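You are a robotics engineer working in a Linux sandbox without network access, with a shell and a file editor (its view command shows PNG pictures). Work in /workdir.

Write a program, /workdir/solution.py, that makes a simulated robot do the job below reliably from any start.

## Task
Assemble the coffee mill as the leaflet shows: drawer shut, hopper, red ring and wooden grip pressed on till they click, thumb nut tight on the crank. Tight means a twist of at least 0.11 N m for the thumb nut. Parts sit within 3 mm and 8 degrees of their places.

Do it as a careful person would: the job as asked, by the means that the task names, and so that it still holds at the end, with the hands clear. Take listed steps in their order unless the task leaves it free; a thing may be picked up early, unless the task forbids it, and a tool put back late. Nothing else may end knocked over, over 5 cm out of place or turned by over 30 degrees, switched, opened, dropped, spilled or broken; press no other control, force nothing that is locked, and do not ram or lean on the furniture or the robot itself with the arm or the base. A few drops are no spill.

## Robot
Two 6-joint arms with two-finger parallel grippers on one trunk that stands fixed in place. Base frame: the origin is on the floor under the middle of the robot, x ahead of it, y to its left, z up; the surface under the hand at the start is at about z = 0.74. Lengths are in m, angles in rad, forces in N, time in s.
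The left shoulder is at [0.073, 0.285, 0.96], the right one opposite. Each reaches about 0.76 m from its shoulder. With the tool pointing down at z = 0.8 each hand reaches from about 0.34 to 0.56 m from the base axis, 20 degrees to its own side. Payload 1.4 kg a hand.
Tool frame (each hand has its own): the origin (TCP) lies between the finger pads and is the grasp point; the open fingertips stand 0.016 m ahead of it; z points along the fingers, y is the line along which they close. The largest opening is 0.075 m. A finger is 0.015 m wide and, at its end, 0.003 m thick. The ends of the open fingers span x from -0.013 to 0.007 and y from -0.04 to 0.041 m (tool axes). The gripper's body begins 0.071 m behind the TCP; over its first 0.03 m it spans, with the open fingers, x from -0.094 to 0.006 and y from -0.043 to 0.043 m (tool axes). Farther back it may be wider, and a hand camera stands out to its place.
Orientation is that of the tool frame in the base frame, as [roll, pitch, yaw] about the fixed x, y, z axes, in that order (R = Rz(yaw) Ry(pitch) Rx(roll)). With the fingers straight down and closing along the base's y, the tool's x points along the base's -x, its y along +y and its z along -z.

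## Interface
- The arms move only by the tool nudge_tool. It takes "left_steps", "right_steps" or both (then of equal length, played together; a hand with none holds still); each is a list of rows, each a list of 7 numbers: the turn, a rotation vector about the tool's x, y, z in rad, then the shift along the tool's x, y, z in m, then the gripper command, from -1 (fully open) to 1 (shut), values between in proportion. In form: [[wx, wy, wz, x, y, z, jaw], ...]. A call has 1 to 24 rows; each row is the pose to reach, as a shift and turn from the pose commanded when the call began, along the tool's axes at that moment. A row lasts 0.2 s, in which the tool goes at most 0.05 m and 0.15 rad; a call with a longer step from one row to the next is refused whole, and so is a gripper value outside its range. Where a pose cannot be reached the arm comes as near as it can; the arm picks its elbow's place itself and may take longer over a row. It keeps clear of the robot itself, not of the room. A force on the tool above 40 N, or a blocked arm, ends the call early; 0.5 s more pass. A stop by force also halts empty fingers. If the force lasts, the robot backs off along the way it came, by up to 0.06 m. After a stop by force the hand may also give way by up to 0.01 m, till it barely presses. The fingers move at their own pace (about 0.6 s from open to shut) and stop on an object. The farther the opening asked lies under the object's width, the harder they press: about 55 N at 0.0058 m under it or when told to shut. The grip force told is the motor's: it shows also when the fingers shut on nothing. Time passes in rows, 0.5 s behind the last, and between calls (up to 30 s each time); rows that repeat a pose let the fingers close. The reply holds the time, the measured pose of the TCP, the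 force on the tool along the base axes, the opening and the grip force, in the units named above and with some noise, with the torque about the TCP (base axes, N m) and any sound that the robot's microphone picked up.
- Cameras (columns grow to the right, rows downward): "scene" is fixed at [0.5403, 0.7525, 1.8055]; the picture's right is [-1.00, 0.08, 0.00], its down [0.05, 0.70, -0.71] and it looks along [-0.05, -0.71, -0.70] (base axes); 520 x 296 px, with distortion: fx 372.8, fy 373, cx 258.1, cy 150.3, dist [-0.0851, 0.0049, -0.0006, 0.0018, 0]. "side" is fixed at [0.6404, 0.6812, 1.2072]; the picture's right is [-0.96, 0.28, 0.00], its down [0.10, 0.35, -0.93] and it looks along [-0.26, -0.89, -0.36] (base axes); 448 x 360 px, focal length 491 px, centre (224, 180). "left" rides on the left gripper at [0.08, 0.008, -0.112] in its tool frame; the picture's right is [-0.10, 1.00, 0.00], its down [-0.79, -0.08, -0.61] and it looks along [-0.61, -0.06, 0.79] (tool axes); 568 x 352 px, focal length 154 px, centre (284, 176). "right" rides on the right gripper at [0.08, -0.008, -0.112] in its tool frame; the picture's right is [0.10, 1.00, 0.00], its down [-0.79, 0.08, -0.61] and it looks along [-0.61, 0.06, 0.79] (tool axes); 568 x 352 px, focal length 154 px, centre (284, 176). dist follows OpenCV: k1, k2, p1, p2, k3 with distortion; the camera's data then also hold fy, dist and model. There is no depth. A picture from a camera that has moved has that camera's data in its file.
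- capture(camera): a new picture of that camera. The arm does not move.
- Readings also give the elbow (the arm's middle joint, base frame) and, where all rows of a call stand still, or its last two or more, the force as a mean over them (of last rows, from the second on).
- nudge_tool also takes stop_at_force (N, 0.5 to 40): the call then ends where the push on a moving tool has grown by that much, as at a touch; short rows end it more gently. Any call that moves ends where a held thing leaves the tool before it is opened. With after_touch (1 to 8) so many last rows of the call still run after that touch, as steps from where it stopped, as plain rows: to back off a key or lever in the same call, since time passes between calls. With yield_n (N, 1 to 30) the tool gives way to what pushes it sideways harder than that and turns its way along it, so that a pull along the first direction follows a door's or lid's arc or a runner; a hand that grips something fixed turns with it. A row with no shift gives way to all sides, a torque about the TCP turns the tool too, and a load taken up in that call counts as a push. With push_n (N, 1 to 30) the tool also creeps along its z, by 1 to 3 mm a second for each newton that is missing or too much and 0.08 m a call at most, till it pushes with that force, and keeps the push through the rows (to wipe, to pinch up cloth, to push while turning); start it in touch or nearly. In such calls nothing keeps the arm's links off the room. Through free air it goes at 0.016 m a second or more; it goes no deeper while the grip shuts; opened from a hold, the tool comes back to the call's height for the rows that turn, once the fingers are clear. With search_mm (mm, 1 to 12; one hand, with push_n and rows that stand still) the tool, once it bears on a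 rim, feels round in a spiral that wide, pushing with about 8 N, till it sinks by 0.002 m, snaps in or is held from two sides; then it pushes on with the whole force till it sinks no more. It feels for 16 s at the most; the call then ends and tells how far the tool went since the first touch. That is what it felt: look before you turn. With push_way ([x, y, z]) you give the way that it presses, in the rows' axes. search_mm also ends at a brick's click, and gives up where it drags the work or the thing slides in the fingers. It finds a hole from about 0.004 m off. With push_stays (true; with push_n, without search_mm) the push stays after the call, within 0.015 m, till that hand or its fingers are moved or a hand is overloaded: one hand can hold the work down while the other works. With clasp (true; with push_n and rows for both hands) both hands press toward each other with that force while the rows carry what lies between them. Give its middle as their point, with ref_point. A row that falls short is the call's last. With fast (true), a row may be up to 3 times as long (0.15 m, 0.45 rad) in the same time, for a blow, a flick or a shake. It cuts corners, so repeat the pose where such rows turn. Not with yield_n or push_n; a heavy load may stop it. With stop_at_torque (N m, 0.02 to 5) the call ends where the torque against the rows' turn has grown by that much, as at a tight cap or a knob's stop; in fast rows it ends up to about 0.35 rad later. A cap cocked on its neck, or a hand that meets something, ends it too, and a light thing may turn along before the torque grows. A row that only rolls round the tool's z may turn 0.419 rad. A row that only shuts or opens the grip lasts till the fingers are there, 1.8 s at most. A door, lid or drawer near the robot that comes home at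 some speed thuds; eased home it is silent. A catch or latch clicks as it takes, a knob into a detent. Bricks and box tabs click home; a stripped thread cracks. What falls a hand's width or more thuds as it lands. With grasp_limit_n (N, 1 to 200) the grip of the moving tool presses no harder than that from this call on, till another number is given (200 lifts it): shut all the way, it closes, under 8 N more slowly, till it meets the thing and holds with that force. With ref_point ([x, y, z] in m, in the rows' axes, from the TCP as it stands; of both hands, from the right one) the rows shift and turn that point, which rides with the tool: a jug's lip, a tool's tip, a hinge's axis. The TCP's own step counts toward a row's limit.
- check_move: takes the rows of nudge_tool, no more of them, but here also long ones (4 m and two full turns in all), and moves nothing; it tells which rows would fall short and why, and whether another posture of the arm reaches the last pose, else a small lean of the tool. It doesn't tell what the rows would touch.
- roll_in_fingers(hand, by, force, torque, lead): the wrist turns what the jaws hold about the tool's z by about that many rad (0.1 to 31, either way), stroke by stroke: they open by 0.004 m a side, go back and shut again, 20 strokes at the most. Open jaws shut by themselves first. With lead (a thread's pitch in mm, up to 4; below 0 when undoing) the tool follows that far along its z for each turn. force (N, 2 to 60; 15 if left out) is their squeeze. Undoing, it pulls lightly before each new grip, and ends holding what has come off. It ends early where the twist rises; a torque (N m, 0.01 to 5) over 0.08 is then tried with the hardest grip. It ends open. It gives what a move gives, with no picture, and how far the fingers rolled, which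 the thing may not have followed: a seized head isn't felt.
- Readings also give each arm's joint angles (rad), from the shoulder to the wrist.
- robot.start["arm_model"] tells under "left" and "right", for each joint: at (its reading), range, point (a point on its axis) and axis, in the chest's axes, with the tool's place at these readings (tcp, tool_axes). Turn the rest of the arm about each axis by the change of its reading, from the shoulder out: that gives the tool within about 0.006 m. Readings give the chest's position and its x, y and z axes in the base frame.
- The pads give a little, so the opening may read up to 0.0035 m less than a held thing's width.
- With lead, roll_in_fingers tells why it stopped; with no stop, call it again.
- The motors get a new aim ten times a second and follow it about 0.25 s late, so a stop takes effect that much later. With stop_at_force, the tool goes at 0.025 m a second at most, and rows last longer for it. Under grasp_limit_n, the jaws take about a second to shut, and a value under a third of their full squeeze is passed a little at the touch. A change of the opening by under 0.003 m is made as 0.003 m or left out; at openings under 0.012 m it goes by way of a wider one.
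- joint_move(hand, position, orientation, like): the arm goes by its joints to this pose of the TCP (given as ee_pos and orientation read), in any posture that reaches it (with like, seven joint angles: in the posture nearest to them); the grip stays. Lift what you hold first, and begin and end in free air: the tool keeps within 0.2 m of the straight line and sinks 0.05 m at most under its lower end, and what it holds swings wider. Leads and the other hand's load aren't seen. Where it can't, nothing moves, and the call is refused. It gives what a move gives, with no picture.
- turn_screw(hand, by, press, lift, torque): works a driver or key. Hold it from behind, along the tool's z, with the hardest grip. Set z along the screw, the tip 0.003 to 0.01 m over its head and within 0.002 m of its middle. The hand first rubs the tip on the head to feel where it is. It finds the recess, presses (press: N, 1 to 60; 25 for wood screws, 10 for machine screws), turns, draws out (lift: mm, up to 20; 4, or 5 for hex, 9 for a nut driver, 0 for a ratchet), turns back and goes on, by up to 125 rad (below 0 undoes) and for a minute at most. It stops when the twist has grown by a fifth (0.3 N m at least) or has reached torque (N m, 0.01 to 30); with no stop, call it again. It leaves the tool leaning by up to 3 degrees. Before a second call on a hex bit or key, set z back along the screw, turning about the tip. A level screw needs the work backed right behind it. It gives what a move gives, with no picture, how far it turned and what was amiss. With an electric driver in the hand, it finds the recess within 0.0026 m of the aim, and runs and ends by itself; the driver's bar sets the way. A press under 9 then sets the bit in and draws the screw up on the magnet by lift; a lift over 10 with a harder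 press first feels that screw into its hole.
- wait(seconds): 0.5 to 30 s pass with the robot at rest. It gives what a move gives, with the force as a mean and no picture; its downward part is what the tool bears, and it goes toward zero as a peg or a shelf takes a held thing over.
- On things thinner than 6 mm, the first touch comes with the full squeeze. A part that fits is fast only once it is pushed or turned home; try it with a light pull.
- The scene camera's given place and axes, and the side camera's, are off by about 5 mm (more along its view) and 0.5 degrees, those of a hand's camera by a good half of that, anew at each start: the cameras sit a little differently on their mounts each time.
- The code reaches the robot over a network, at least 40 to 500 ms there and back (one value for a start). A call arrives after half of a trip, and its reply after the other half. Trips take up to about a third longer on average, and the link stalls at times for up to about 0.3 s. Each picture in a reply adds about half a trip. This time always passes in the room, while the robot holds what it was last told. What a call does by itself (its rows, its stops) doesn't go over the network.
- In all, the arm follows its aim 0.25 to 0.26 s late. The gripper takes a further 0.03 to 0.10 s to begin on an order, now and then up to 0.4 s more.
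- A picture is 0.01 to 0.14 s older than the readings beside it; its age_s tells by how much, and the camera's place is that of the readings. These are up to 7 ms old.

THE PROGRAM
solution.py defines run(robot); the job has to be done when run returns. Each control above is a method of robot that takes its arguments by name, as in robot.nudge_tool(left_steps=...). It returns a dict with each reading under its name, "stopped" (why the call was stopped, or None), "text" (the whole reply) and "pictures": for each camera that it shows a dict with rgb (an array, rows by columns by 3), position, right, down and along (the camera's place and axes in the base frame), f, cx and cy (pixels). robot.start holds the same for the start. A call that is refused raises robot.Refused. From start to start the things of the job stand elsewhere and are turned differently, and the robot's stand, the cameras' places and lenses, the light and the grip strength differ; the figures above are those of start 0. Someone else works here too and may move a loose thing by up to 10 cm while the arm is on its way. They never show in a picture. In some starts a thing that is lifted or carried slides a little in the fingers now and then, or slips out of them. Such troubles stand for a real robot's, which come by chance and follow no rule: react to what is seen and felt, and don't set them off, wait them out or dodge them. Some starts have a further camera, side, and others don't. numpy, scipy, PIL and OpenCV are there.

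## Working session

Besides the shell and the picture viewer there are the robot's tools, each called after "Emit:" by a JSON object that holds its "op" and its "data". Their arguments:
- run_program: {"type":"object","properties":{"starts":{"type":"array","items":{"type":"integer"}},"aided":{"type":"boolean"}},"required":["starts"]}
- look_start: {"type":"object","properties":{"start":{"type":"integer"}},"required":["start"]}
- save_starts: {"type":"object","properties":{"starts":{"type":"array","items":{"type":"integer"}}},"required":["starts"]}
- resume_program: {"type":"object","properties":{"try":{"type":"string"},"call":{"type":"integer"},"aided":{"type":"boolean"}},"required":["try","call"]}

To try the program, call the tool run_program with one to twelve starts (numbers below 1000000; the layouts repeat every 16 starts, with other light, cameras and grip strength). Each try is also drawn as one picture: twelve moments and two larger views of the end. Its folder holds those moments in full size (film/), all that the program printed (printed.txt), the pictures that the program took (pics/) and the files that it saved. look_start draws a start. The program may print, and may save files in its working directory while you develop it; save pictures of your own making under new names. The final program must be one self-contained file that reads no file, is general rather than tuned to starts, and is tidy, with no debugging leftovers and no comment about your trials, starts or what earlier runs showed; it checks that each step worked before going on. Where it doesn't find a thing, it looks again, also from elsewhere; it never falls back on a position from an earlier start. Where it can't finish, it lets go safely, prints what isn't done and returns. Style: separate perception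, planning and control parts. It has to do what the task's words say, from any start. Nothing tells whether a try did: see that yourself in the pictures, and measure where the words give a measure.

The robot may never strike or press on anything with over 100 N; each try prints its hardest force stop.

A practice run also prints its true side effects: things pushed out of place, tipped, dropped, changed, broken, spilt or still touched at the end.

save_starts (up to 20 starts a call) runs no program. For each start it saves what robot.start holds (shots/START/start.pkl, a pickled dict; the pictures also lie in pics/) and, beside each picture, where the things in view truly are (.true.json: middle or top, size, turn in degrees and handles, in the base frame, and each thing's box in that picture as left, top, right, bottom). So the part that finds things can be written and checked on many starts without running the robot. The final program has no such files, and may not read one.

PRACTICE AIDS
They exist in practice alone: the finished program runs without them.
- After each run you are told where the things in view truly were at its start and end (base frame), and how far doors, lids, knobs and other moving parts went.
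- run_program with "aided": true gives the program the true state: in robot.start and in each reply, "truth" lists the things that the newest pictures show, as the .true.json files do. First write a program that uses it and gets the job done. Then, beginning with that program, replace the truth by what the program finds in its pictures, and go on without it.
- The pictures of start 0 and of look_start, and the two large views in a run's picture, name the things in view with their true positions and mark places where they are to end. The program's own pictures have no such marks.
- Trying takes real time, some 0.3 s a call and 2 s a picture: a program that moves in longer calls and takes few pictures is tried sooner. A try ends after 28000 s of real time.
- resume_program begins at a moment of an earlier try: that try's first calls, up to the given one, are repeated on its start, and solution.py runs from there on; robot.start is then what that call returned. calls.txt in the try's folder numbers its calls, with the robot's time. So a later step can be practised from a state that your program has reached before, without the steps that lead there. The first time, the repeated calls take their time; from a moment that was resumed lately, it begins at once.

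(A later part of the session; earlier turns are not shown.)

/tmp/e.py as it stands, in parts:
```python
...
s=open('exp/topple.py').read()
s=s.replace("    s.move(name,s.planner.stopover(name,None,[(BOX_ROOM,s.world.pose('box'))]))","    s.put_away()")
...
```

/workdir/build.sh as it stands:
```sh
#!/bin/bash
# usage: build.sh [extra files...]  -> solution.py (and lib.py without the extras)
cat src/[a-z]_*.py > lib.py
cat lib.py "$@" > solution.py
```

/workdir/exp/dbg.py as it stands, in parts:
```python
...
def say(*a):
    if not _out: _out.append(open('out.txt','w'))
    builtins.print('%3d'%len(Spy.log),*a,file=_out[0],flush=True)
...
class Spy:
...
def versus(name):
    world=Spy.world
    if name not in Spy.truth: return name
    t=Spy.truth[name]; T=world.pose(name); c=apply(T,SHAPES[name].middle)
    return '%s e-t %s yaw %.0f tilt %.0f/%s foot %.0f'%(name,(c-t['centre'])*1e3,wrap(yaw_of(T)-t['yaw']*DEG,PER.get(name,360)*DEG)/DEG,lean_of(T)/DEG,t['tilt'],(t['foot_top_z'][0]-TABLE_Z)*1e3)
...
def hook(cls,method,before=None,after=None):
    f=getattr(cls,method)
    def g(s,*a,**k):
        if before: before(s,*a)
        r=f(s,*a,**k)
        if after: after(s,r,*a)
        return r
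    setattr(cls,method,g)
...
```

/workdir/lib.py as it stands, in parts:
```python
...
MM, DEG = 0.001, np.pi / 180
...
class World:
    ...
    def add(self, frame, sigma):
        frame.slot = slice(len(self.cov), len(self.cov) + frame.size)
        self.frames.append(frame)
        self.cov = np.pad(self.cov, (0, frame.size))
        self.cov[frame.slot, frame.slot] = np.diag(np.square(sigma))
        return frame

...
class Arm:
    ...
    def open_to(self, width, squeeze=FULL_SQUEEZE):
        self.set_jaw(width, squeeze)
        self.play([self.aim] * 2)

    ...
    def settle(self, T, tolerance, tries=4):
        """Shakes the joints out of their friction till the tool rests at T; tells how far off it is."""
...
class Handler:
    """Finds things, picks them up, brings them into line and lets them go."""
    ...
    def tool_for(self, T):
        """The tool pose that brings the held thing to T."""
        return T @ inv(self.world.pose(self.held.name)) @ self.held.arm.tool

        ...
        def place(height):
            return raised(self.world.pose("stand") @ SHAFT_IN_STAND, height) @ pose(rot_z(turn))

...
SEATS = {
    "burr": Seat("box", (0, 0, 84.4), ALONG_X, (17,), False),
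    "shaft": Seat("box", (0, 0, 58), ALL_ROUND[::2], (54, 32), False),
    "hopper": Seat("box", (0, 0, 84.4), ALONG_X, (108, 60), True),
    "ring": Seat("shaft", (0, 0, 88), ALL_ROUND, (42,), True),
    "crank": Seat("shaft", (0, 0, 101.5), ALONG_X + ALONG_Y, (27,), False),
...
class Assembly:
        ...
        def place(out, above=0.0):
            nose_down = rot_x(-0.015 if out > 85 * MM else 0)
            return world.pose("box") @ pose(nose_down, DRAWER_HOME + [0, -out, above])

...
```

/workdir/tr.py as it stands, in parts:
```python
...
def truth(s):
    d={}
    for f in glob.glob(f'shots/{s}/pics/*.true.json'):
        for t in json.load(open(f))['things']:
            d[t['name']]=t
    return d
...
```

```bash
cd /workdir && cp v/final_051.py solution.py && cat src/h_assembly.py
```

```text
# ======================================================================================
# Assembly
# ======================================================================================

# Where a part ends on its base (mm), the turns (degrees) in which it fits, the heights above
# its seat (mm) at which it is brought into line, and whether it is pressed on till it clicks.
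Seat = namedtuple("Seat", "base point turns stops clicks")
SEATS = {
    "burr": Seat("box", (0, 0, 84.4), ALONG_X, (17,), False),
    "shaft": Seat("box", (0, 0, 58), ALL_ROUND[::2], (54, 32), False),
    "hopper": Seat("box", (0, 0, 84.4), ALONG_X, (108, 60), True),
    "ring": Seat("shaft", (0, 0, 88), ALL_ROUND, (42,), True),
    "crank": Seat("shaft", (0, 0, 101.5), ALONG_X + ALONG_Y, (27,), False),
    "nut": Seat("shaft", (0, 0, 111.5), ALL_ROUND, (16.5,), False),
    "grip": Seat("crank", (CRANK_LENGTH, 0, 10.1), ALL_ROUND, (19,), True),
}
PRESSED_FROM_ABOVE = ("hopper", "ring")
DRAWER_HOME, DRAWER_KNOB = np.array([0, -20.5, 9.8]) * MM, np.array([0, -65, 30]) * MM
THREAD_START, THREAD_PITCH, STROKE = 5.5 * MM, 0.8 * MM, 210 * DEG
TIGHT, RUNNING_TWIST, RUBBING_TWIST = 0.11, 0.13, 0.22
CRANK_AND_PIN, CRANK_AND_GRIP = 23.5 * MM, 46.5 * MM
DROOPS = np.array([0, 5, 10]) * DEG


def carrier_of(name):
    """The thing that a fitted part moves with."""
    return "crank" if name == "grip" else "box"


def is_tight(twists):
    """Whether the wrist's readings have leapt by well over the twist asked, or lie that far over mere rubbing."""
    leap = np.mean(twists[-2:]) - np.mean(twists[-5:-3])
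    excess = np.array(twists[-10:]) - RUBBING_TWIST
    return leap > 1.5 * TIGHT or excess[-3:].mean() > 1.2 * TIGHT or excess.mean() > 0.45 * TIGHT


class Wrench:
    """Work on the shaft: one hand turns it by the nut from above, the other lies flat and holds the crank."""

    def __init__(self, handler, crank_disturbed):
        self.handler, self.world, self.planner = handler, handler.world, handler.planner
        if crank_disturbed:
            self.look_for_crank()
        hub = self.hub()
        pin_height = np.clip((self.crank_end(18 * MM) - hub)[2], 6 * MM, 12 * MM)
        for hand in HANDS[::-1]:
            self.backstop = self.planner.backstop(OTHER[hand], hub + pin_height * UP)
            if self.backstop is not None and self.planner.reaches_over(hand, hub + 55 * MM * UP):
                break
        else:
            raise NoWay("the nut's place is out of reach")
        self.arm, self.other = handler.arms[hand], handler.arms[OTHER[hand]]
        self.first = bearing(hand, hub) + STROKE / 2
        self.heading, self.height, self.has_crank = self.first, 0.0, False

    def hub(self):
        return apply(self.world.pose("shaft"), np.array(SEATS["crank"].point) * MM)

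    def axis(self, height):
        """The point of the shaft's axis that far above the nut's seat."""
        return apply(self.world.pose("shaft"), np.array(SEATS["nut"].point) * MM) + height * UP

    def crank_end(self, height):
        return apply(self.world.pose("crank"), [CRANK_LENGTH * MM, 0, height])

    def crank_is_at_hand(self):
        return norm((self.crank_end(0) - self.backstop[:3, 3])[:2]) < 45 * MM

    def tools(self, headings):
        return pose(tool_axes(headings, 0.0), self.axis(self.height + 19 * MM))

    def come_to(self, arm, opening, target, before, name="box"):
        """Brings a hand to a pose at a part of the mill, with a look from the pose before it."""
        self.handler.travel(arm, arm.joints_for(before), opening)
        arm.settle(before, 2 * MM, 1)
        on_part = inv(self.world.pose(name)) @ target
        self.handler.look(*HANDS)
        if self.handler.lookout.match("crank") < HARDLY_SEEN:
            raise Setback("the crank has turned away")
        target = self.world.pose(name) @ on_part
        arm.slide(target, 5 * MM)
        if arm.settle(target, MM, 1) > 6 * MM:
            raise Setback("something is in the %s hand's way" % arm.hand)
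        arm.settle(target, MM, 3)

    def block(self):
        """Lays the flat hand across the crank's way, or takes hold of the crank if it is there already."""
        if self.crank_is_at_hand():
            return self.take_crank()
        self.come_to(self.other, NEARLY_SHUT, self.backstop, raised(self.backstop, LIFT))

    def come_to_nut(self):
        self.heading = self.first
        self.come_to(self.arm, 44 * MM, self.tools(self.first), raised(self.tools(self.first), LIFT))

    def twist(self):
        """The clockwise twist (N m) that the turning wrist reads, with its own friction."""
        return self.world.readings[self.arm.hand + "_wrist_torque"][2]

    def turn_to(self, heading, force=0 * UP):
        arm, fast = self.arm, abs(heading - self.heading) > 3
        headings = np.linspace(self.heading, heading, int(abs(heading - self.heading) / (0.31 if fast else 0.1)) + 3)
        self.heading = heading
        arm.play([arm.aim, *arm.leading_aims(self.tools(headings[1:]), force)], fast)

    def regrip(self, tolerance=1.2 * MM):
        self.arm.set_jaw(36 * MM)
        self.turn_to(self.first)
        self.arm.settle(self.tools(self.first), tolerance, 2)

    def stroke(self, squeeze, force=0 * UP):
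        """A long turn with fingers that slip if the nut sticks; tells the twist at its end."""
        self.arm.set_jaw(0, squeeze)
        self.turn_to(self.first - STROKE, force)
        twist = self.twist()
        self.height = max(self.height - THREAD_PITCH * STROKE / (2 * np.pi), 0)
        self.regrip(2.5 * MM)
        return twist

    def pinch(self, thickness, squeeze, keep_clear=()):
        """Takes the crank's end between the flat fingers."""
        opening = min(thickness + 28 * MM, FULL_OPENING)
        target = self.planner.pinch(self.other.hand, self.crank_end(thickness / 2), opening, keep_clear)
        self.world.loosen("crank", spread(0, 0, 0, 2))
        self.come_to(self.other, opening, target, target @ BACK_OFF, "crank")
        self.other.set_jaw(0, squeeze)
        self.other.play([self.other.aim] * 8)
        if abs(self.other.opening - thickness) > 6 * MM:
            raise Setback("the fingers didn't get the crank's end")

    def take_crank(self):
        turning = raised(self.tools(self.first - np.linspace(0, STROKE, 10)), (self.crank_end(0) - self.hub())[2])
        sweep = [piece for q in self.arm.joints_for(turning)
                 for piece in self.world.arm_shapes(self.arm.hand, q, 36 * MM)]
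        self.pinch(CRANK_AND_PIN, 20, sweep)
        self.has_crank = True

    def catch_crank(self):
        """The turning nut drags the crank round to the flat hand, which then takes hold of it."""
        for _ in range(7):
            self.find_crank(DROOPS)
            if self.crank_is_at_hand():
                self.other.slide(self.other.tool @ BACK_OFF)
                return self.take_crank()
            self.stroke(8)
        raise Setback("the crank doesn't come round to the hand")

    def run_down(self):
        """Screws the nut down till it has lifted the drooping crank nearly level."""
        self.other.push(self.other.q, -UP)
        for _ in range(12):
            nearly_level = self.other.tool[2, 3] > self.hub()[2] + CRANK_AND_PIN / 2 - 6.3 * MM
            if nearly_level or self.stroke(20) > RUBBING_TWIST:
                return

    def lean(self, force):
        """Bears down on the crank's end, toward the shaft's foot, so that the shaft doesn't prise the hopper off."""
        way = self.world.pose("shaft")[:3, 3] - self.other.tool[:3, 3]
        self.other.push(self.other.q, force * way / -way[2])

    def tighten(self):
        """Short turns with the full grip. The square has play in the crank; leaning binds it and keeps it straight."""
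        out = unit((self.other.tool[:3, 3] - self.hub()) * [1, 1, 0])
        counterforce, twists = 3 * np.cross(out, UP) - 4 * UP, [RUNNING_TWIST] * 5
        for _ in range(6):
            self.arm.open_to(0)
            self.lean(9.5)
            while not is_tight(twists):
                step, needed = (2, 2) if max(twists[-2:]) > RUNNING_TWIST + 0.05 else (4, 15)
                if self.heading < self.first - STROKE + needed * DEG:
                    break
                self.turn_to(self.heading - step * DEG, counterforce)
                twists.append(self.twist())
                if self.other.opening < CRANK_AND_PIN / 3:
                    raise Setback("the crank has left the hand")
            self.arm.bear(0)
            self.lean(4)
            self.arm.open_to(44 * MM)
            if is_tight(twists):
                return
            self.regrip()
        raise Setback("the nut doesn't get tight")

    def let_go_of_crank(self):
        self.other.bear(0)
        self.other.open_to(self.other.opening + 26 * MM)
        self.other.slide(self.other.tool @ BACK_OFF)

    def find_crank(self, droops=(0,)):
        """The crank's direction, wherever it has been turned to."""
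        world, lookout, finder = self.world, self.handler.lookout, self.handler.lookout.finder
        world.forget("crank")
        world.loosen("box", spread(3, 0, 0, 2))
        try:
            views = self.handler.look(*HANDS)
        finally:
            world.put("crank", shift(self.hub()), np.ones(6), world.things["box"])
        places = [finder.best_turn("crank", views, np.arange(0, 360, 5) * DEG, droop=droop) for droop in droops]
        place = places[finder.outline_scores("crank", views, places).argmax()]
        world.put("crank", place, spread(0.5, 0.5, len(droops), 4), world.things["box"])
        lookout.matches = {"crank": 0, **world.follow(views)}
        if lookout.match("crank") < WELL_SEEN:
            raise Setback("the crank can't be made out")

    def look_for_crank(self):
        """Finds the crank from a fresh viewpoint."""
        handler = self.handler
        arm = self.planner.random.choice(handler.free_arms())
        handler.park(handler.arms[OTHER[arm.hand]])
        handler.travel(arm, self.planner.viewpoint(arm.hand, self.hub(), self.world.group("box"), 0.7), FULL_OPENING)
        self.find_crank(DROOPS)

    def turn_crank(self, direction):
        """Turns shaft and crank clockwise by the nut, till the crank points that way."""
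        def still_to_turn():
            turn = (yaw_of(self.world.pose("crank")) - direction() + 2.5 * DEG) % (2 * np.pi) - 2.5 * DEG
            return turn if turn > 2.5 * DEG else 0

        if not still_to_turn():
            return
        self.handler.park(self.other)
        self.come_to_nut()
        for _ in range(7):
            self.find_crank()
            if not (turn := still_to_turn()):
                return self.arm.slide(raised(self.arm.tool, LIFT))
            self.regrip()
            self.arm.set_jaw(0, 16)
            self.turn_to(self.first - min(turn if turn < 20 * DEG else turn - 6 * DEG, 170 * DEG))
            self.arm.open_to(44 * MM)
        raise Setback("the crank doesn't point the right way")


class Assembly:
    """The steps of the leaflet. Each checks its result, and can be begun again after a setback."""

    def __init__(self, handler):
        self.handler, self.world, self.planner = handler, handler.world, handler.planner
        self.site = self.wrench = None
        self.grip_clicked = False

    def steps(self):
        """What is to be done, the part that it needs, and how."""
        fits = [("fit the " + name, name, functools.partial(self.fit, name))
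                for name in ("burr", "shaft", "hopper", "ring", "crank")]
        return [("look over the table", None, self.handler.take_stock), ("stand the box ready", "box", self.stand_box),
                ("find the box's opening", "box", self.handler.find_opening),
                ("shut the drawer", "drawer", self.fit_drawer), *fits, ("tighten the nut", "nut", self.fit_nut),
                ("put the grip on", "grip", self.fit_grip), ("press the grip home", "box", self.press_grip),
                ("point the crank", "box", self.point_crank)]

    def stand_box(self):
        """Stands the box where both hands reach over it."""
        for _ in range(8):
            if (self.site is not None
                    and norm(difference(self.world.pose("box"), self.site) * [1, 1, 1, 0, 0, 0.1]) < 0.025):
                return
            plan, in_way = self.planner.site()
            if in_way and not self.world.holder("box"):
                name = self.handler.held.name if self.handler.held else in_way[0]
                self.handler.move(name, self.planner.stopover(name, None,
                                                              [(room, plan.goal) for room in rooms_against(name)]))
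            else:
                if self.handler.held and not self.world.holder("box"):
                    self.handler.put_away()
                self.handler.move("box", plan)
                self.site = plan.goal
        raise Setback("no room for the box")

    def offset(self, name, base, point):
        """Where a part is from a point of its base, along the base's axes."""
        return (inv(self.world.pose(base)) @ self.world.pose(name))[:3, 3] - point

    def fit_drawer(self):
        if "drawer" not in self.world.group("box"):
            self.stand_box()
            self.start_drawer()
        self.shut_drawer()

    def start_drawer(self):
        handler, world = self.handler, self.world

        def place(out, above=0.0):
            nose_down = rot_x(-0.015 if out > 85 * MM else 0)
            return world.pose("box") @ pose(nose_down, DRAWER_HOME + [0, -out, above])

        handler.fetch("drawer", (world.pose("box") @ DRAWER_MOUTH)[None], LIFT)
        arm = handler.held.arm
        handler.carry(place(114 * MM, 15 * MM))
        handler.align(lambda: place(109 * MM, 6 * MM), 3 * MM)
        handler.align(lambda: place(98.5 * MM, 5 * MM), MM)
        arm.slide(handler.tool_for(place(95.5 * MM, -MM)), 2 * MM)
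        force, swing = world.pose("box")[:3, 1] - UP, np.array([2 * MM, 0, 0, 0, 0.03, 0.01])
        for squeeze in (FULL_SQUEEZE, GENTLE_SQUEEZE):
            arm.set_jaw(0, squeeze)
            if handler.insert(place, 46 * MM, force, swing, (0, 59 * MM, 0)) < 55 * MM:
                break
        else:
            arm.open_to(0)
            arm.slide(handler.tool_for(place(112 * MM, 2 * MM)), 3 * MM)
            raise Setback("the drawer sticks")
        arm.bear(0)
        handler.release(world.pose("drawer"), spread(1.5, 3, 3, 2), "box")

    def shut_drawer(self):
        handler, world = self.handler, self.world
        hand, R = self.planner.poke(world.pose("box"), apply(world.pose("box"), DRAWER_HOME + DRAWER_KNOB))
        arm = handler.arms[hand]

        def at_knob(out, above=0.0):
            return pose(R, apply(world.pose("box"), DRAWER_HOME + DRAWER_KNOB + [0, -out, above]))

        handler.park(handler.arms[OTHER[hand]])
        arm.open_to(0)
        for force in (4, 7, 10):
            before = 14 * MM - self.offset("drawer", "box", DRAWER_HOME)[1]
            handler.travel(arm, arm.joints_for(at_knob(before, 45 * MM)))
            arm.slide(at_knob(before))
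            arm.settle(at_knob(before), 1.5 * MM)
            arm.slide(at_knob(8 * MM), 4 * MM)
            arm.slide(at_knob(0), MM)
            arm.push(arm.joints_for(at_knob(0)), force * world.pose("box")[:3, 1])
            pushed = world.pose("box") @ shift((inv(world.pose("box")) @ arm.tool)[1, 3] * np.eye(3)[1])
            arm.slide(at_knob(25 * MM, 5 * MM))
            arm.slide(at_knob(25 * MM, 50 * MM))
            world.loosen("box", spread(1.5, 0, 0, 1))
            world.put("drawer", pushed @ shift([0, -DRAWER_KNOB[1], DRAWER_HOME[2]]), spread(1.5, 0.5, 0.5, 0.5),
                      world.things["box"])
            handler.look(*HANDS)
            if self.offset("drawer", "box", DRAWER_HOME)[1] > -1.5 * MM:
                return
        raise Setback("the drawer isn't shut")

    def seat_poses(self, name):
        seat = SEATS[name]
        return pose(rot_z(np.array(seat.turns) * DEG), np.array(seat.point) * MM)

    def fit(self, name):
        if name not in self.world.group("box"):
            self.put_on(name)
        self.check_seated(name)

    def put_on(self, name):
        handler, world, seat = self.handler, self.world, SEATS[name]
        mill, stops = world.group("box"), np.array(seat.stops) * MM
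        if name == "burr":
            self.stand_box()
        choices = self.seat_poses(name)
        home = choices[handler.fetch(name, world.pose(seat.base) @ choices, stops[0] + 14 * MM, mill)]
        arm = handler.held.arm

        def place(height):
            T = world.pose(seat.base) @ raised(home, height)
            if name == "hopper" and height > 20 * MM:
                T[:2, 3] = apply(world.pose("shaft"), [0, 0, 0.12])[:2]
            return T

        handler.carry(place(stops[0] + 14 * MM))
        meeting = apply(place(stops[-1]), [0, 0, 30 * MM if name in ("hopper", "shaft") else 0])
        handler.watch(meeting, [name, *mill], [place(height) for height in (0, 0.05, 0.1)])
        with self.over_seat(name, place(0)):
            self.lower(name, place)
        arm.bear(0)
        self.grip_clicked = name == "grip" and "snap" in arm.heard
        turned = difference(world.pose(name), place(0)) * [0, 0, 0, 0, 0, 1]
        sigma = spread(0.5, 0.7, 5 if name == "crank" else 0.7, 2)
        handler.release(twisted(place(0), turned), sigma, carrier_of(name), 50 * MM)

    def lower(self, name, place):
        """Brings the held part down along place(height) till it is home."""
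        handler, seat = self.handler, SEATS[name]
        arm, stops = handler.held.arm, np.array(seat.stops) * MM
        if name not in ROUND and handler.lookout.mend_spin(name, handler.check_hold(OTHER[arm.hand]), 2):
            raise Setback("the %s is turned in the fingers" % name)
        for height in stops[:-1]:
            handler.align(functools.partial(place, height), 2 * MM, OTHER[arm.hand])
            arm.slide(handler.tool_for(place(stops[-1] + 2 * MM)), 5 * MM)
        handler.align(functools.partial(place, stops[-1]), 0.6 * MM, OTHER[arm.hand])
        if name == "grip" and handler.lookout.match("crank", 0) < WELL_SEEN:
            raise Setback("the crank has turned away")
        arm.heard = ""
        swing = np.array([2.5 * MM, 2.5 * MM, 0, 0, 0, 0.18 if name == "crank" else 0.025])
        left = handler.insert(place, (1.5 if seat.clicks else 0.5) * MM, -1.5 * UP, swing)
        if name == "burr" and 2.5 * MM < left < 8 * MM:
            handler.let_sink()
            left = handler.insert(place, 0.5 * MM, -1.5 * UP, swing)
        if (left > (5 if seat.clicks else 2.5) * MM or self.is_beside_seat(name)
                or name in PRESSED_FROM_ABOVE and not arm.press_home()):
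            arm.slide(handler.tool_for(place(stops[0])), 4 * MM)
            raise Setback("the %s doesn't go home" % name)

    @contextlib.contextmanager
    def over_seat(self, name, seated):
        """A part that leaves the fingers over its seat may fall onto it. If it isn't home there, it is taken again."""
        handler, world = self.handler, self.world
        try:
            yield
        except Setback:
            if handler.has_dropped():
                _, arm, grasp = handler.held
                arm.bear(0)
                handler.release(seated, spread(1, 4, 3, 6), carrier_of(name), 50 * MM)
                handler.look(*HANDS)
                height = (world.pose(name) - seated)[2, 3]
                if handler.lookout.matches.get(name, 0) < SURELY_SEEN or height < -3 * MM:
                    handler.write_off(name)
                elif name in PRESSED_FROM_ABOVE or height > (6 if SEATS[name].clicks else 2.5) * MM:
                    world.put(name, world.pose(name), spread(1, 1, 1, 2))
                    handler.take(name, arm, grasp)
                    handler.lift()
            raise

    def is_beside_seat(self, name):
        """Whether the held part has gone down beside its seat. The crank turns freely, and may have given way."""
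        handler, seat = self.handler, SEATS[name]
        if "snap" in handler.held.arm.heard:
            return False
        if seat.base == "crank":
            self.world.loosen("crank", spread(0, 0, 0, 4))
            handler.check_hold(OTHER[handler.held.arm.hand])
            if handler.lookout.match("crank", 0) < WELL_SEEN:
                return True
        return norm(self.offset(name, seat.base, np.array(seat.point) * MM)[:2]) > 7 * MM

    def check_seated(self, name):
        self.world.loosen("box", spread(0.5, 0, 0, 0.3))
        self.handler.look(*HANDS)
        if self.handler.lookout.matches.get(name, 1) < 0.3:
            self.handler.write_off(name)
            raise Setback("the %s isn't on its seat" % name)

    def fit_nut(self):
        handler, world = self.handler, self.world
        self.wrench = wrench = Wrench(handler, self.wrench is not None)
        if "nut" in world.group("box"):
            handler.park(wrench.arm)
            wrench.height = np.clip((world.pose("nut")[:3, 3] - wrench.axis(0))[2], 0, THREAD_START)
            wrench.block()
            wrench.come_to_nut()
        else:
            self.start_nut()
        if not wrench.has_crank:
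            wrench.catch_crank()
        wrench.run_down()
        wrench.tighten()
        wrench.let_go_of_crank()
        world.put("nut", shift(wrench.axis(0)), spread(0.4, 1.5, 0.5, 1), world.things["box"])
        wrench.find_crank()
        if self.offset("nut", "shaft", np.array(SEATS["nut"].point) * MM)[2] > 2.5 * MM:
            raise Setback("the nut isn't down")
        for arm in (wrench.arm, wrench.other):
            arm.slide(raised(arm.tool, LIFT))

    def start_nut(self):
        handler, world, wrench = self.handler, self.world, self.wrench
        handler.fetch("nut", world.pose("shaft") @ self.seat_poses("nut"), 28 * MM, world.group("box"),
                      [wrench.arm.hand])

        def place(height):
            T = shift(wrench.axis(height))
            return T @ pose(rot_z(wrench.first + np.pi - yaw_of(handler.tool_for(T))))

        handler.park(wrench.arm)
        wrench.block()
        handler.carry(place(28 * MM))
        with self.over_seat("nut", place(THREAD_START)):
            handler.align(functools.partial(place, SEATS["nut"].stops[0] * MM), 0.6 * MM, wrench.other.hand)
            swing = np.array([1.5 * MM, 1.5 * MM, 0, 0, 0, 0])
            if handler.insert(place, THREAD_START + 0.5 * MM, -UP, swing) > THREAD_START + 2.5 * MM:
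                raise Setback("the nut doesn't go over the shaft's end")
        world.put("nut", world.pose("nut"), spread(0.3, 3, 0.3, 1), world.things["box"])
        handler.held, wrench.arm.load, wrench.height = None, 0.0, THREAD_START
        wrench.stroke(8, -1.5 * UP)
        wrench.stroke(8)

    def keep_track_of_crank(self):
        if self.handler.lookout.match("crank") < WELL_SEEN:
            self.wrench.look_for_crank()

    def fit_grip(self):
        self.keep_track_of_crank()
        if "grip" not in self.world.group("box"):
            self.world.loosen("crank", spread(0, 0, 0, 5))
            self.put_on("grip")
        self.world.loosen("crank", spread(0, 0, 0, 3))
        self.check_seated("grip")

    def press_grip(self):
        """Squeezes the wooden grip and the crank's end together, so that nothing levers on the shaft."""
        wrench = self.wrench
        self.keep_track_of_crank()
        if not wrench.crank_is_at_hand():
            wrench.turn_crank(lambda: np.arctan2(*(wrench.backstop[:3, 3] - wrench.hub())[1::-1]))
        self.handler.park(wrench.arm)
        wrench.other.heard = ""
        try:
            wrench.pinch(CRANK_AND_GRIP, 40)
        finally:
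            self.grip_clicked |= "snap" in wrench.other.heard
        if not self.grip_clicked:
            raise Setback("the grip hasn't clicked")
        wrench.let_go_of_crank()

    def point_crank(self):
        """The leaflet shows the crank along the box's x."""
        self.keep_track_of_crank()
        self.wrench.turn_crank(lambda: yaw_of(self.world.pose("box")))


ATTEMPTS = 12


def attempt(handler, task, part, step, troubles):
    """Tries one step till it has worked; tells whether it has."""
    for count in range(ATTEMPTS):
        try:
            if count:
                handler.recover()
            if part:
                handler.find_missing()
                if not handler.world.known >= {part, "box"}:
                    raise Setback("not found: " + ", ".join(handler.world.missing()))
            step()
            return True
        except troubles as trouble:
            print("Setback in trying to %s: %s" % (task, trouble))
    return False


def let_go(handler, troubles):
    """Sets down what is held and takes the hands away."""
    for count in range(3):
        with contextlib.suppress(*troubles):
            if count or handler.held:
                handler.recover()
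            if handler.held:
                handler.put_away()
            for arm in handler.arms.values():
                handler.park(arm)
            return


def run(robot):
    troubles = (Setback, robot.Refused)
    handler = Handler(robot)
    to_do = Assembly(handler).steps()
    while to_do and attempt(handler, *to_do[0], troubles):
        del to_do[0]
    let_go(handler, troubles)
    not_done = [task for task, _, _ in to_do]
    if any(arm.heard_a_pop for arm in handler.arms.values()):
        not_done.append("press home the part that was heard to pop off")
    print("Not done: " + ", ".join(not_done) if not_done else "The mill is assembled.")
```

```bash
cd /workdir && cat src/g_handling.py
```

```text
# ======================================================================================
# Control: handling things
# ======================================================================================

Hold = namedtuple("Hold", "name arm grasp")
SURVEY = np.array([(-0.35, 0.1, 1.5, 1.0, 1.8, -0.4), (0.2, 0.25, 1.35, 0.9, 1.2, 0.5),
                   (0.6, -0.1, 1.8, 0.85, 1.57, 0), (0.85, 0.15, 1.55, 1.3, 1.57, -0.3)])
WIGGLE_PERIODS, WIGGLE_PHASES = np.array([6, 6, 5, 9, 11, 12]), np.array([np.pi / 2, 0, 0, 0, 0, 0])


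def is_displaced(name, T, before):
    step = difference(T, before)
    spun = 0 if name in ROUND else norm(step[3:])
    return norm(step[:3]) > 12 * MM or max(spun, norm(T[:3, 2] - before[:3, 2])) > 15 * DEG


class Handler:
    """Finds things, picks them up, brings them into line and lets them go."""

    def __init__(self, robot):
        self.world = World(robot.start)
        self.lookout, self.planner = Lookout(robot, self.world), Planner(self.world)
        self.arms = {}
        for hand in HANDS:
            self.arms[hand] = Arm(robot, self.world, hand, self.arms)
        self.first_views = [View(name, picture, robot.start) for name, picture in robot.start["pictures"].items()]
        self.held = None

    def look(self, *cameras):
        """Follows the things. If one seems gone, looks with all cameras, and goes on only if it is still there."""
        world, lookout = self.world, self.lookout
        places = {name: world.pose(name) for name in world.loose() if name in world.known}
        views = lookout.look(*cameras)
        if doubted := [name for name in places if name not in world.known]:
            more = views + lookout.shoot(*(name for name in world.cameras if name not in cameras))
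            lookout.review(more)
            lookout.locate(more, PLAIN)
            for name in doubted:
                if name not in world.known or is_displaced(name, world.pose(name), places[name]):
                    raise Setback("the %s isn't where it was" % name)
        return views

    def travel(self, arm, q, opening=None):
        if opening is not None and abs(arm.opening - opening) > 2 * MM:
            arm.open_to(opening)
        load = self.held.name if self.held and self.held.arm is arm else None
        arm.follow(self.planner.path(arm.hand, q, load), (22 if load else 36) * MM)

    def park(self, arm):
        if np.abs(arm.q - REST).max() > 0.1:
            try:
                self.travel(arm, REST)
            except NoWay:
                self.travel(self.arms[OTHER[arm.hand]], REST)
                self.travel(arm, REST)

    def free_arms(self):
        return [arm for arm in self.arms.values() if not self.held or self.held.arm is not arm]

    def survey(self):
        """Pictures of the whole table from all sides."""
        lookout, views = self.lookout, []
        for arm in self.arms.values():
            self.park(arm)
        for arm in self.free_arms():
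            arm.set_jaw(FULL_OPENING)
            for k in np.flatnonzero(self.planner.clearance(arm.hand, SURVEY, FULL_OPENING) >= TRAVEL_GAP):
                self.travel(arm, SURVEY[k])
                views += lookout.shoot(arm.hand, *([] if k % 3 else ["scene"]))
            self.park(arm)
        return sorted(self.glance() + views, key=lambda view: view.camera != "scene")

    def take_stock(self):
        self.lookout.take_stock(self.survey() + self.first_views)

    def find_missing(self):
        """Looks from where the hands are, then from near where the thing last was, then all over the table."""
        world, lookout, views = self.world, self.lookout, []
        for source, least in ((self.glance, PLAIN), (self.peer, LIKELY), (self.survey, LIKELY),
                              *[(list, POSSIBLE)] * 3):
            if lost := world.missing():
                views += source()
                lookout.review(views)
                lookout.locate(views, least)
                for name in lost:
                    if name in TOPPLED and name in world.known:
                        views += self.inspect(name)

    def glance(self):
        return self.lookout.shoot(*self.lookout.fixed_cameras, *HANDS)

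    def inspect(self, name):
        """A close look from two sides, to tell whether a part is there and how it lies."""
        middle, views = apply(self.world.pose(name), SHAPES[name].middle), []
        arm = min(self.free_arms(), key=lambda arm: norm(middle - ARM_BASE[arm.hand]))
        with contextlib.suppress(NoWay):
            self.park(self.arms[OTHER[arm.hand]])
            for across in bearing(arm.hand, middle) + np.array([-45, 45]) * DEG:
                self.travel(arm, self.planner.viewpoint(arm.hand, middle, [name], 0.6, across), FULL_OPENING)
                views += self.lookout.shoot(arm.hand)
        if views:
            self.lookout.reconsider(name, views)
        return views

    def peer(self):
        name, views = self.world.missing()[0], []
        spot = np.r_[self.world.pose(name)[:2, 3], TABLE_Z + 20 * MM]
        anywhere_near = [(Shape(drum(170, (0, 130), TABLE)), shift(spot))]
        for arm in self.free_arms():
            with contextlib.suppress(NoWay):
                self.travel(arm, self.planner.viewpoint(arm.hand, spot, [], 0.9, keep_clear=anywhere_near))
                views += self.lookout.shoot(arm.hand)
                self.park(arm)
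        return views + self.lookout.shoot(*self.lookout.fixed_cameras)

    def find_opening(self):
        """Looks at the box's sides in turn, till one is seen to have the opening."""
        views = []
        for side in self.world.pose("box") @ QUARTER_TURNS:
            point = apply(side, np.array([0, -72, 36]) * MM)
            arm = min(self.arms.values(), key=lambda arm: (ARM_BASE[arm.hand] - point) @ side[:3, 1])
            with contextlib.suppress(NoWay):
                self.park(self.arms[OTHER[arm.hand]])
                self.travel(arm, self.planner.viewpoint(arm.hand, point, [], 0.5, yaw_of(side)), FULL_OPENING)
                views += self.look(arm.hand)
                if self.lookout.face_box(views):
                    return

    def write_off(self, name):
        """The thing is loose from now on, and has to be found anew."""
        self.world.put(name, self.world.pose(name), np.ones(6))
        self.world.forget(name)

    def recover(self):
        """After a setback: a dropped part written off, the hands up and out of touch."""
        if self.held and self.has_dropped():
            name, arm, _ = self.held
            self.write_off(name)
            self.held, arm.load = None, 0.0
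        for arm in sorted(self.arms.values(), key=lambda arm: -arm.tool[2, 3]):
            if np.abs(arm.q - REST).max() > 0.1:
                if arm in self.free_arms() and arm.jaw > 0.99:
                    arm.open_to(arm.opening + 20 * MM)
                with contextlib.suppress(NoWay):
                    self.rise(arm)
        for arm in self.free_arms():
            if arm.jaw > -1:
                arm.open_to(FULL_OPENING)

    def rise(self, arm):
        if abs(arm.tool[2, 1]) > 0.85 and arm in self.free_arms():
            arm.slide(arm.tool @ BACK_OFF)
        tools = raised(arm.tool, np.arange(0, 0.111, 0.01))
        q = arm.joints_for(tools)
        gap = gaps(self.world.arm_shapes(arm.hand, q, arm.opening), self.world.arm_bodies(OTHER[arm.hand]), TRAVEL_GAP)
        usable = (joint_room(q) > LEAST_ROOM) & (tools[:, 2, 3] < TABLE_Z + 0.28) & (gap > min(gap[0] - MM, ARM_GAP))
        arm.slide(tools[np.cumprod(usable[1:]).sum()])

    def tool_for(self, T):
        """The tool pose that brings the held thing to T."""
        return T @ inv(self.world.pose(self.held.name)) @ self.held.arm.tool

    def reach_for(self, name, arm, grasp):
        """Brings the open fingers round the part, looking on the way."""
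        world, place, way = self.world, self.world.pose(name), self.planner.way_in(name, grasp)

        def before(distance):
            return shift(distance * way) @ world.pose(name) @ grasp.approach

        self.travel(arm, arm.joints_for(before(LIFT)), grasp.opening)
        for distance, tolerance, tries in ((LIFT, 2 * MM, 1), (0, MM, 4)):
            world.loosen(name, spread(1, 0, 0, 0.5))
            views = self.look(arm.hand)
            self.lookout.mend_spin(name, views if distance else [], 3.5)
            if self.lookout.matches.get(name, 1) < HARDLY_SEEN:
                self.write_off(name)
            if name not in world.known or is_displaced(name, world.pose(name), place):
                raise Setback("the %s isn't as it was" % name)
            arm.settle(before(distance), tolerance, tries)
            if distance:
                arm.slide(before(3 * MM))

    def take(self, name, arm, grasp):
        """Grips a loose part where it is."""
        world = self.world
        try:
            self.reach_for(name, arm, grasp)
        except NoWay:
            self.planner.ways_barred[name, arm.hand] += 1 + self.planner.ways_barred[name, arm.hand]
            self.planner.discourage(name, grasp)
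            raise
        arm.open_to(0, GENTLE_SQUEEZE if name in ROUND + TWO_ENDED and grasp.width > 15 * MM else FULL_SQUEEZE)
        if not max(grasp.width - 4.5 * MM, 0.8 * MM) < arm.opening < grasp.width + 5 * MM:
            world.loosen(name, spread(4, 0, 0, 8))
            self.planner.discourage(name, grasp)
            if name in TOPPLED and name in world.loose():
                self.write_off(name)
            raise Setback("the fingers didn't get the %s" % name)
        world.put(name, world.pose(name) @ grasp.approach @ inv(grasp.tool), spread(1.3, 1, 1, 3),
                  world.tools[arm.hand])
        self.held = Hold(name, arm, grasp)

    def pick(self, name, plan):
        arm = self.arms[plan.hand]
        self.park(self.arms[OTHER[arm.hand]])
        if not self.held:
            self.take(name, arm, plan.grasp)
            self.lift()

    def lift(self):
        name, arm, _ = self.held
        top = raised(arm.tool, LIFT)
        arm.bear(sum(WEIGHT[part] for part in self.world.group(name)))
        arm.slide(top)
        arm.settle(top, 3 * MM, 2)
        self.check_hold()

    def has_dropped(self):
        """Gives the fingers time to close, and tells whether they have lost what they held."""
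        _, arm, grasp = self.held
        arm.bear(arm.load)
        return arm.opening < max(grasp.width / 4, 1.2 * MM)

    def check_hold(self, *more_cameras):
        name, arm, grasp = self.held
        if arm.opening < max(grasp.width / 4, 0.8 * MM):
            raise Setback("the %s has slipped out" % name)
        self.world.loosen(name, spread(0.3, 0.3, 0.3, 0.3))
        return self.look(arm.hand, *more_cameras)

    def let_sink(self):
        """Lets the held part sink into its seat where the fingers can't follow, and takes it again."""
        name, arm, grasp = self.held
        arm.bear(0)
        arm.open_to(grasp.opening)
        arm.open_to(0)
        arm.bear(WEIGHT[name])
        self.world.loosen(name, spread(1, 4, 1, 2))
        self.check_hold(OTHER[arm.hand])

    def carry(self, T):
        self.travel(self.held.arm, self.held.arm.joints_for(self.tool_for(T)))

    def set_down(self, goal):
        name, arm, _ = self.held
        self.carry(raised(goal, LIFT))
        self.check_hold()
        arm.settle(self.tool_for(raised(goal, LIFT)), 3 * MM, 2)
        arm.slide(self.tool_for(raised(goal, 6 * MM)))
        arm.slide(self.tool_for(raised(goal, -2 * MM)), 2 * MM)
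        arm.bear(0)
        self.release(settled(name, self.world.pose(name)), spread(2 + 3 * (lean_of(goal) > 0), 0.1, 0.02, 2))
        if abs(nearest_rest(name, lean_of(goal)).lean - lean_of(goal)) > DEG:
            self.write_off(name)
        self.look(arm.hand)

    def release(self, place, sigma, on=None, rise=LIFT):
        name, arm, grasp = self.held
        self.world.put(name, place, sigma, self.world.things.get(on))
        self.held = None
        arm.open_to(grasp.opening)
        arm.slide(raised(arm.tool, rise))

    def rake(self, name):
        hand, start, end = self.planner.rake(name)
        arm, place = self.arms[hand], self.world.pose(name)
        self.park(self.arms[OTHER[hand]])
        self.travel(arm, arm.joints_for(raised(start, LIFT)), 0)
        self.look(hand)
        mended = shift((self.world.pose(name) - place)[:3, 3])
        arm.slide(mended @ start, 4 * MM)
        arm.settle(mended @ start, 2 * MM, 2)
        self.write_off(name)
        arm.slide(mended @ end, 4 * MM, -UP)
        arm.slide(raised(end, LIFT))

    def move(self, name, plan):
        if not np.isfinite(plan.cost):
            if name in self.world.loose() and not self.held:
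                self.rake(name)
            raise NoWay("no grasp for the %s where it was" % name)
        self.pick(name, plan)
        self.set_down(plan.goal)
        self.find_missing()
        if name not in self.world.known:
            raise Setback("the %s is lost" % name)

    def put_away(self):
        """Frees the hand that holds something. An upright shaft goes back into its stand."""
        name, arm, _ = self.held
        plan = self.planner.stopover(name)
        if name != "shaft" or np.isfinite(plan.cost):
            return self.move(name, plan)

        def place(height):
            return raised(self.world.pose("stand") @ SHAFT_IN_STAND, height) @ pose(rot_z(turn))

        turn = (bearing(arm.hand, self.world.pose("stand")[:3, 3]) - bearing(arm.hand, arm.tool[:3, 3])
                + yaw_of(self.world.pose(name)) - yaw_of(self.world.pose("stand")))
        self.carry(place(LIFT))
        self.align(functools.partial(place, 25 * MM), MM)
        self.insert(place, MM, -UP, np.array([2 * MM, 2 * MM, 0, 0, 0, 0]))
        arm.bear(0)
        self.release(place(0), spread(0.5, 0.3, 0.7, 3), "stand")

    def fetch(self, name, goals, rise, touching=(), hands=HANDS):
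        """Takes the part so that it can be fitted at one of the goals, by way of the table if need be; tells which."""
        world, planner = self.world, self.planner
        for _ in range(6):
            costs = planner.fitting_costs(name, goals, rise, touching, hands)
            plan = planner.transfer(name, goals, costs)
            if plan.cost > (20 if name == "shaft" else 1.5):
                detour = planner.stopover(name, costs, [(BOX_ROOM, world.pose("box"))])
                if not detour.cost + 0.5 >= plan.cost or np.isinf(plan.cost):
                    self.move(name, detour)
                    continue
            self.pick(name, plan)
            return np.abs(goals - plan.goal).sum((1, 2)).argmin()
        raise NoWay("no grasp by which the %s can be fitted" % name)

    def watch(self, point, names, places):
        """Brings the free hand's camera to see `point` from the side, clear of the held part's coming places."""
        world, arm = self.world, self.held.arm
        other, sight = self.arms[OTHER[arm.hand]], point - world.cameras[arm.hand].pose[:3, 3]
        taken = [piece for T in places for piece in world.arm_shapes(arm.hand, arm.joints_for(self.tool_for(T)), 0.05)]
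        other.set_jaw(FULL_OPENING)
        with contextlib.suppress(NoWay):
            self.travel(other, self.planner.viewpoint(other.hand, point, names, 0.3, np.arctan2(*sight[1::-1]), taken))

    def align(self, target, tolerance, *more_cameras):
        """Looks and corrects till the held part is at target()."""
        arm = self.held.arm
        if arm.squeeze < FULL_SQUEEZE:
            arm.open_to(0)
        for _ in range(4):
            views = self.check_hold(*more_cameras)
            if arm.miss(self.tool_for(target())) < 1.3 * tolerance:
                break
            arm.settle(self.tool_for(target()), tolerance, 5)
        return views

    def insert(self, place, end, force, swing, pivot=(0, 0, 0)):
        """Moves the held part along place(distance to go) as far as `end`; tells what is left to go.

        Where it sticks, it is pushed with `force` and wiggled about the pivot by growing multiples of `swing`.
        """
        name, arm, _ = self.held
        way, pivot = unit(place(0)[:3, 3] - place(10 * MM)[:3, 3]), shift(pivot)
        rows, effort = np.arange(1, ROWS_PER_CALL + 1)[:, None], 0
        wiggle = (np.sin(2 * np.pi * rows / WIGGLE_PERIODS + WIGGLE_PHASES)
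                  * np.abs(np.sin(np.pi * rows / len(rows))) ** 0.5)

        def to_go():
            return (place(0)[:3, 3] - self.world.pose(name)[:3, 3]) @ way

        for _ in range(30):
            left = to_go()
            if left < end + (2 * MM if effort > 1 else 0) or effort > 4:
                break
            if effort:
                poses = [place(left) @ twisted(pivot, step) @ inv(pivot) for step in effort * wiggle * swing]
                q = arm.joints_for(self.tool_for(np.array(poses)))
                arm.play(arm.aims_for(q) + arm.strain(q, force))
            else:
                distances = np.linspace(left, max(left - 12 * MM, end - 3 * MM), 9)[1:]
                arm.play(arm.leading_aims([self.tool_for(place(distance)) for distance in distances]))
            effort = effort + 1 if left - to_go() < (2 if effort else 6) * MM else 0
        return to_go()
```

```bash
cd /workdir && cat exp/x11.py exp/x12.py exp/x10.py; cat exp/dbg.py
```

```text
STOP_AT="fit the hopper"
hook(Handler,"let_sink",after=lambda s,r: say("SINK",r,s.held.arm.opening*1e3,versus("burr")))
hook(Assembly,"check_seated",after=lambda s,r,n: say("SEATED",n,s.handler.lookout.matches.get(n)))
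_ins=Handler.insert; _first=[]
def _short(s,place,end,*a):
    if s.held.name=="burr" and not _first:
        _first.append(1)
        s.held.arm.settle(s.tool_for(place(8.5*MM)),0.5*MM,4)
        return 7.5*MM
    return _ins(s,place,end,*a)
Handler.insert=_short
hook(Assembly,"is_beside_seat",after=lambda s,r,n: say("BESIDE",n,r,s.offset(n,SEATS[n].base,np.array(SEATS[n].point)*MM)*1e3,"snap" in s.handler.held.arm.heard,"%.2f"%s.handler.lookout.matches.get("crank",-1)))


# ---------------------------------------------------------------- development shim
import pickle, builtins, time, traceback, copy
np.set_printoptions(precision=1, suppress=True, linewidth=200)
NAMES={'mill box':'box','grounds drawer':'drawer','ring burr':'burr','burr shaft':'shaft','shaft block':'stand','crank':'crank','bean hopper':'hopper','grind ring':'ring','thumb nut':'nut','wooden grip':'grip','leaflet':'leaflet'}
PER={'stand':90,'hopper':180,'burr':180,'ring':1,'nut':1,'grip':1,'shaft':90}
_out=[]
def say(*a):
    if not _out: _out.append(open('out.txt','w'))
    builtins.print('%3d'%len(Spy.log),*a,file=_out[0],flush=True)
def print(*a): say('PRINT',*a)
def extra_text(r):
    return ' / '.join(l for l in r['text'].split('\n') if not l.startswith(('time','left_','right_','chest','taken','left joints allow','right joints allow')))
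class Abort(BaseException): pass
class Spy:
    t0=None; limit=1300
    log=[]; truth={}; world=None; handler=None
    def __init__(s,robot):
        Spy.t0=time.time()
        try:
            import signal
            def stop(*a): raise Abort('alarm')
            signal.signal(signal.SIGALRM,stop); signal.alarm(4800)
        except Exception as e: say('no alarm',e)
        s.robot=robot; s.start=robot.start; s.Refused=robot.Refused; s.note(robot.start)
    def note(s,r):
        for t in r.get('truth') or []: Spy.truth[NAMES.get(t['name'],t['name'])]=t
    def __getattr__(s,name):
        def call(**k):
            if len(Spy.log)>Spy.limit or time.time()-Spy.t0>4500: raise Abort('budget')
            r=getattr(s.robot,name)(**k); s.note(r)
            e={a:b for a,b in r.items() if a!='pictures'}
            e['pictures']={c:{**p,'rgb':cv2.imencode('.png',p['rgb'])[1]} for c,p in (r.get('pictures') or {}).items()}
            Spy.log.append(dict(call=name,args=k,reply=e,world=snapshot() if name=='capture' else None))
            if extra_text(r): say('   >>',extra_text(r)[:300])
            return r
        return call
    def dump(s):
        say('wall %.0f cpu %.0f'%(time.time()-Spy.t0,time.process_time()))
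        w=Spy.world
        pickle.dump(dict(start=dict(s.start),log=Spy.log,table=np.packbits(w.table),fix=[b.pose for b in w.fixtures],marks=MARKS),open('log.pkl','wb'))
MARKS={}
def snapshot():
    w=Spy.world
    return None if w is None else dict(frames=[(None if f.parent is None else w.frames.index(f.parent),f.value) for f in w.frames],cov=w.cov.copy(),known=set(w.known),q={h:w.links[h].q for h in HANDS},opening=dict(w.opening))
def versus(name):
    world=Spy.world
    if name not in Spy.truth: return name
    t=Spy.truth[name]; T=world.pose(name); c=apply(T,SHAPES[name].middle)
    return '%s e-t %s yaw %.0f tilt %.0f/%s foot %.0f'%(name,(c-t['centre'])*1e3,wrap(yaw_of(T)-t['yaw']*DEG,PER.get(name,360)*DEG)/DEG,lean_of(T)/DEG,t['tilt'],(t['foot_top_z'][0]-TABLE_Z)*1e3)
def describe(name,p):
    T=p.goal@p.grasp.tool
    return f"{name} {p.hand} cost {p.cost:.1f} tilt {np.degrees(np.arctan2(-T[2,0],-T[2,2])):.0f} width {p.grasp.width*1e3:.0f} from {Spy.world.pose(name)[:2,3]*1e3} goal {p.goal[:3,3]*1e3} yaw {np.degrees(yaw_of(p.goal)):.0f}"
def hook(cls,method,before=None,after=None):
    f=getattr(cls,method)
    def g(s,*a,**k):
        if before: before(s,*a)
        r=f(s,*a,**k)
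        if after: after(s,r,*a)
        return r
    setattr(cls,method,g)
def tru():
    t=Spy.truth
    if 'nut' not in t or 'shaft' not in t: return ''
    return 'nutz %.0f c %.0f s-c %.0f n-s %.0f tilt %s box %s %s'%(t['nut']['foot_top_z'][0]*1e3-740,t['crank']['yaw'],wrap(t['shaft']['yaw']-t['crank']['yaw'],90),wrap(t['nut']['yaw']-t['shaft']['yaw'],360),t['crank']['tilt'],t['box']['centre'][:2],t['box']['yaw'])
def verdict():
    t=Spy.truth
    if len(t)<9: return ''
    b=t['box']; R=rot_z(b['yaw']*DEG); o=[]
    for n in ('drawer','burr','shaft','hopper','ring','crank','nut','grip'):
        p=(np.array(t[n]['centre'])-b['centre'])@R*1e3
        o.append('%s %.0f,%.0f,%.0f/%.0f/%s'%(n[:2],p[0],p[1],t[n]['foot_top_z'][0]*1e3-740,wrap(t[n]['yaw']-b['yaw'],PER.get(n,360)),t[n]['tilt']))
    return ' '.join(o)
def _init(s,r,*a): Spy.world=s.world; Spy.handler=s
hook(Handler,'__init__',after=_init)
def _look(s,r,*c):
    bad=' '.join('%s %.2f'%(k,v) for k,v in s.matches.items() if v<.55)
    if bad: say('  look',*c,bad)
hook(Lookout,'look',after=_look)
hook(Lookout,'try_find',after=lambda s,r,n,v,f: say('  find','%.2f col %.2f'%(r,f.score),len(v),versus(n)) if f.score and (len(Spy.log)>45 or r<.7) else None)
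_sc=[]
hook(Finder,'outline_scores',after=lambda s,r,n,v,p: len(p)==1 and _sc.append('%d:%d'%(round(lean_of(p[0])/DEG),r[0])))
hook(Lookout,'reconsider',before=lambda *a: _sc.clear(),after=lambda s,r,n,v: say('  flip [%s]'%' '.join(_sc),versus(n)))
hook(Lookout,'take_stock',after=lambda s,r,v: say('STOCK missing',s.world.missing(),len(s.world.fixtures),'box yaw',versus('box')))
hook(Handler,'pick',before=lambda s,n,p: say('PICK',describe(n,p)),after=lambda s,r,n,p: say('  lifted w %.1f'%(s.held.arm.opening*1e3),versus(n)))
hook(Handler,'align',after=lambda s,r,target,*a: say('  aligned',difference(s.world.pose(s.held.name),target())[:3]*1e3,versus(s.held.name),versus('box')[:26]))
hook(Handler,'insert',after=lambda s,r,*a: say('  inserted left %.1f'%(r*1e3),versus(s.held.name)))
hook(Handler,'let_sink',after=lambda s,r: say('  SUNK',versus(s.held.name)))
hook(Assembly,'check_seated',after=lambda s,r,n: say('SEATED',versus(n),'match %.2f'%s.handler.lookout.matches.get(n,-1),s.offset(n,'box',0)*1e3))
hook(Assembly,'shut_drawer',after=lambda s,r: say('SHUT',versus('drawer'),s.offset('drawer','box',DRAWER_HOME)*1e3))
hook(Wrench,'twist',after=lambda s,r: say('    twist %.3f Mz %.2f'%(0,r),tru(),'oz %.1f F %.0f'%((s.other.tool[2,3]-s.hub()[2])*1e3,s.world.readings[s.other.hand+'_wrist_force'][2])))
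hook(Wrench,'find_crank',after=lambda s,r,*a: say('    crank %.1f'%(yaw_of(s.world.pose('crank'))/DEG),tru(),versus('crank')))
for m in ('catch_crank','run_down','tighten','let_go_of_crank','pinch','turn_crank','take_crank','look_for_crank'): hook(Wrench,m,after=lambda s,r,*a,m=m: say(' ',m,*((s.arm.hand,'w %.1f'%(s.other.opening*1e3)) if hasattr(s,'arm') else ()),tru()))
_attempt=attempt
def attempt(handler,name,*a):
    MARKS[name]=dict(snapshot(),call=len(Spy.log),arms={h:(a.aim,a.droop,a.jaw) for h,a in handler.arms.items()})
    if name==STOP_AT: raise Abort('stop at')
    return _attempt(handler,name,*a)
STOP_AT=None
_run=run
def run(robot):
    spy=Spy(robot)
    try: _run(spy)
    except BaseException: say(traceback.format_exc())
    say('VERDICT',verdict()); spy.dump()
```

```bash
cd /workdir && cat > exp/x14.py <<'EOF'
hook(Assembly,"check_seated",after=lambda s,r,n: None)
hook(Handler,"take",after=lambda s,r,n,*a: say("  TAKEN",versus(n)))
hook(Handler,"write_off",after=lambda s,r,n: say("  WRITTEN OFF",n,"%.2f"%s.lookout.matches.get(n,-1),versus(n)))
hook(Handler,"has_dropped",after=lambda s,r: say("  DROPPED?",r,"%.1f"%(s.held.arm.opening*1e3)))
_ins=Handler.insert; _done=set()
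def _drop(s,place,end,*a):
    n,arm,grasp=s.held
    if n in SEATS and n not in _done:
        _done.add(n)
        if n=="burr" and int(Spy.truth['crank']['centre'][0]*1e3)%2:
            say("FORCED SHORT burr")
            arm.settle(s.tool_for(place(8.5*MM)),0.5*MM,4)
            return 7.5*MM
        say("FORCED DROP",n,versus(n))
        arm.open_to(grasp.opening); arm.open_to(0)
        say("  after drop w %.1f"%(arm.opening*1e3))
    return _ins(s,place,end,*a)
Handler.insert=_drop
Spy.limit=1600
EOF
./build.sh exp/dbg.py exp/x14.py; python -c "import solution"
```

```text
(no output)
```

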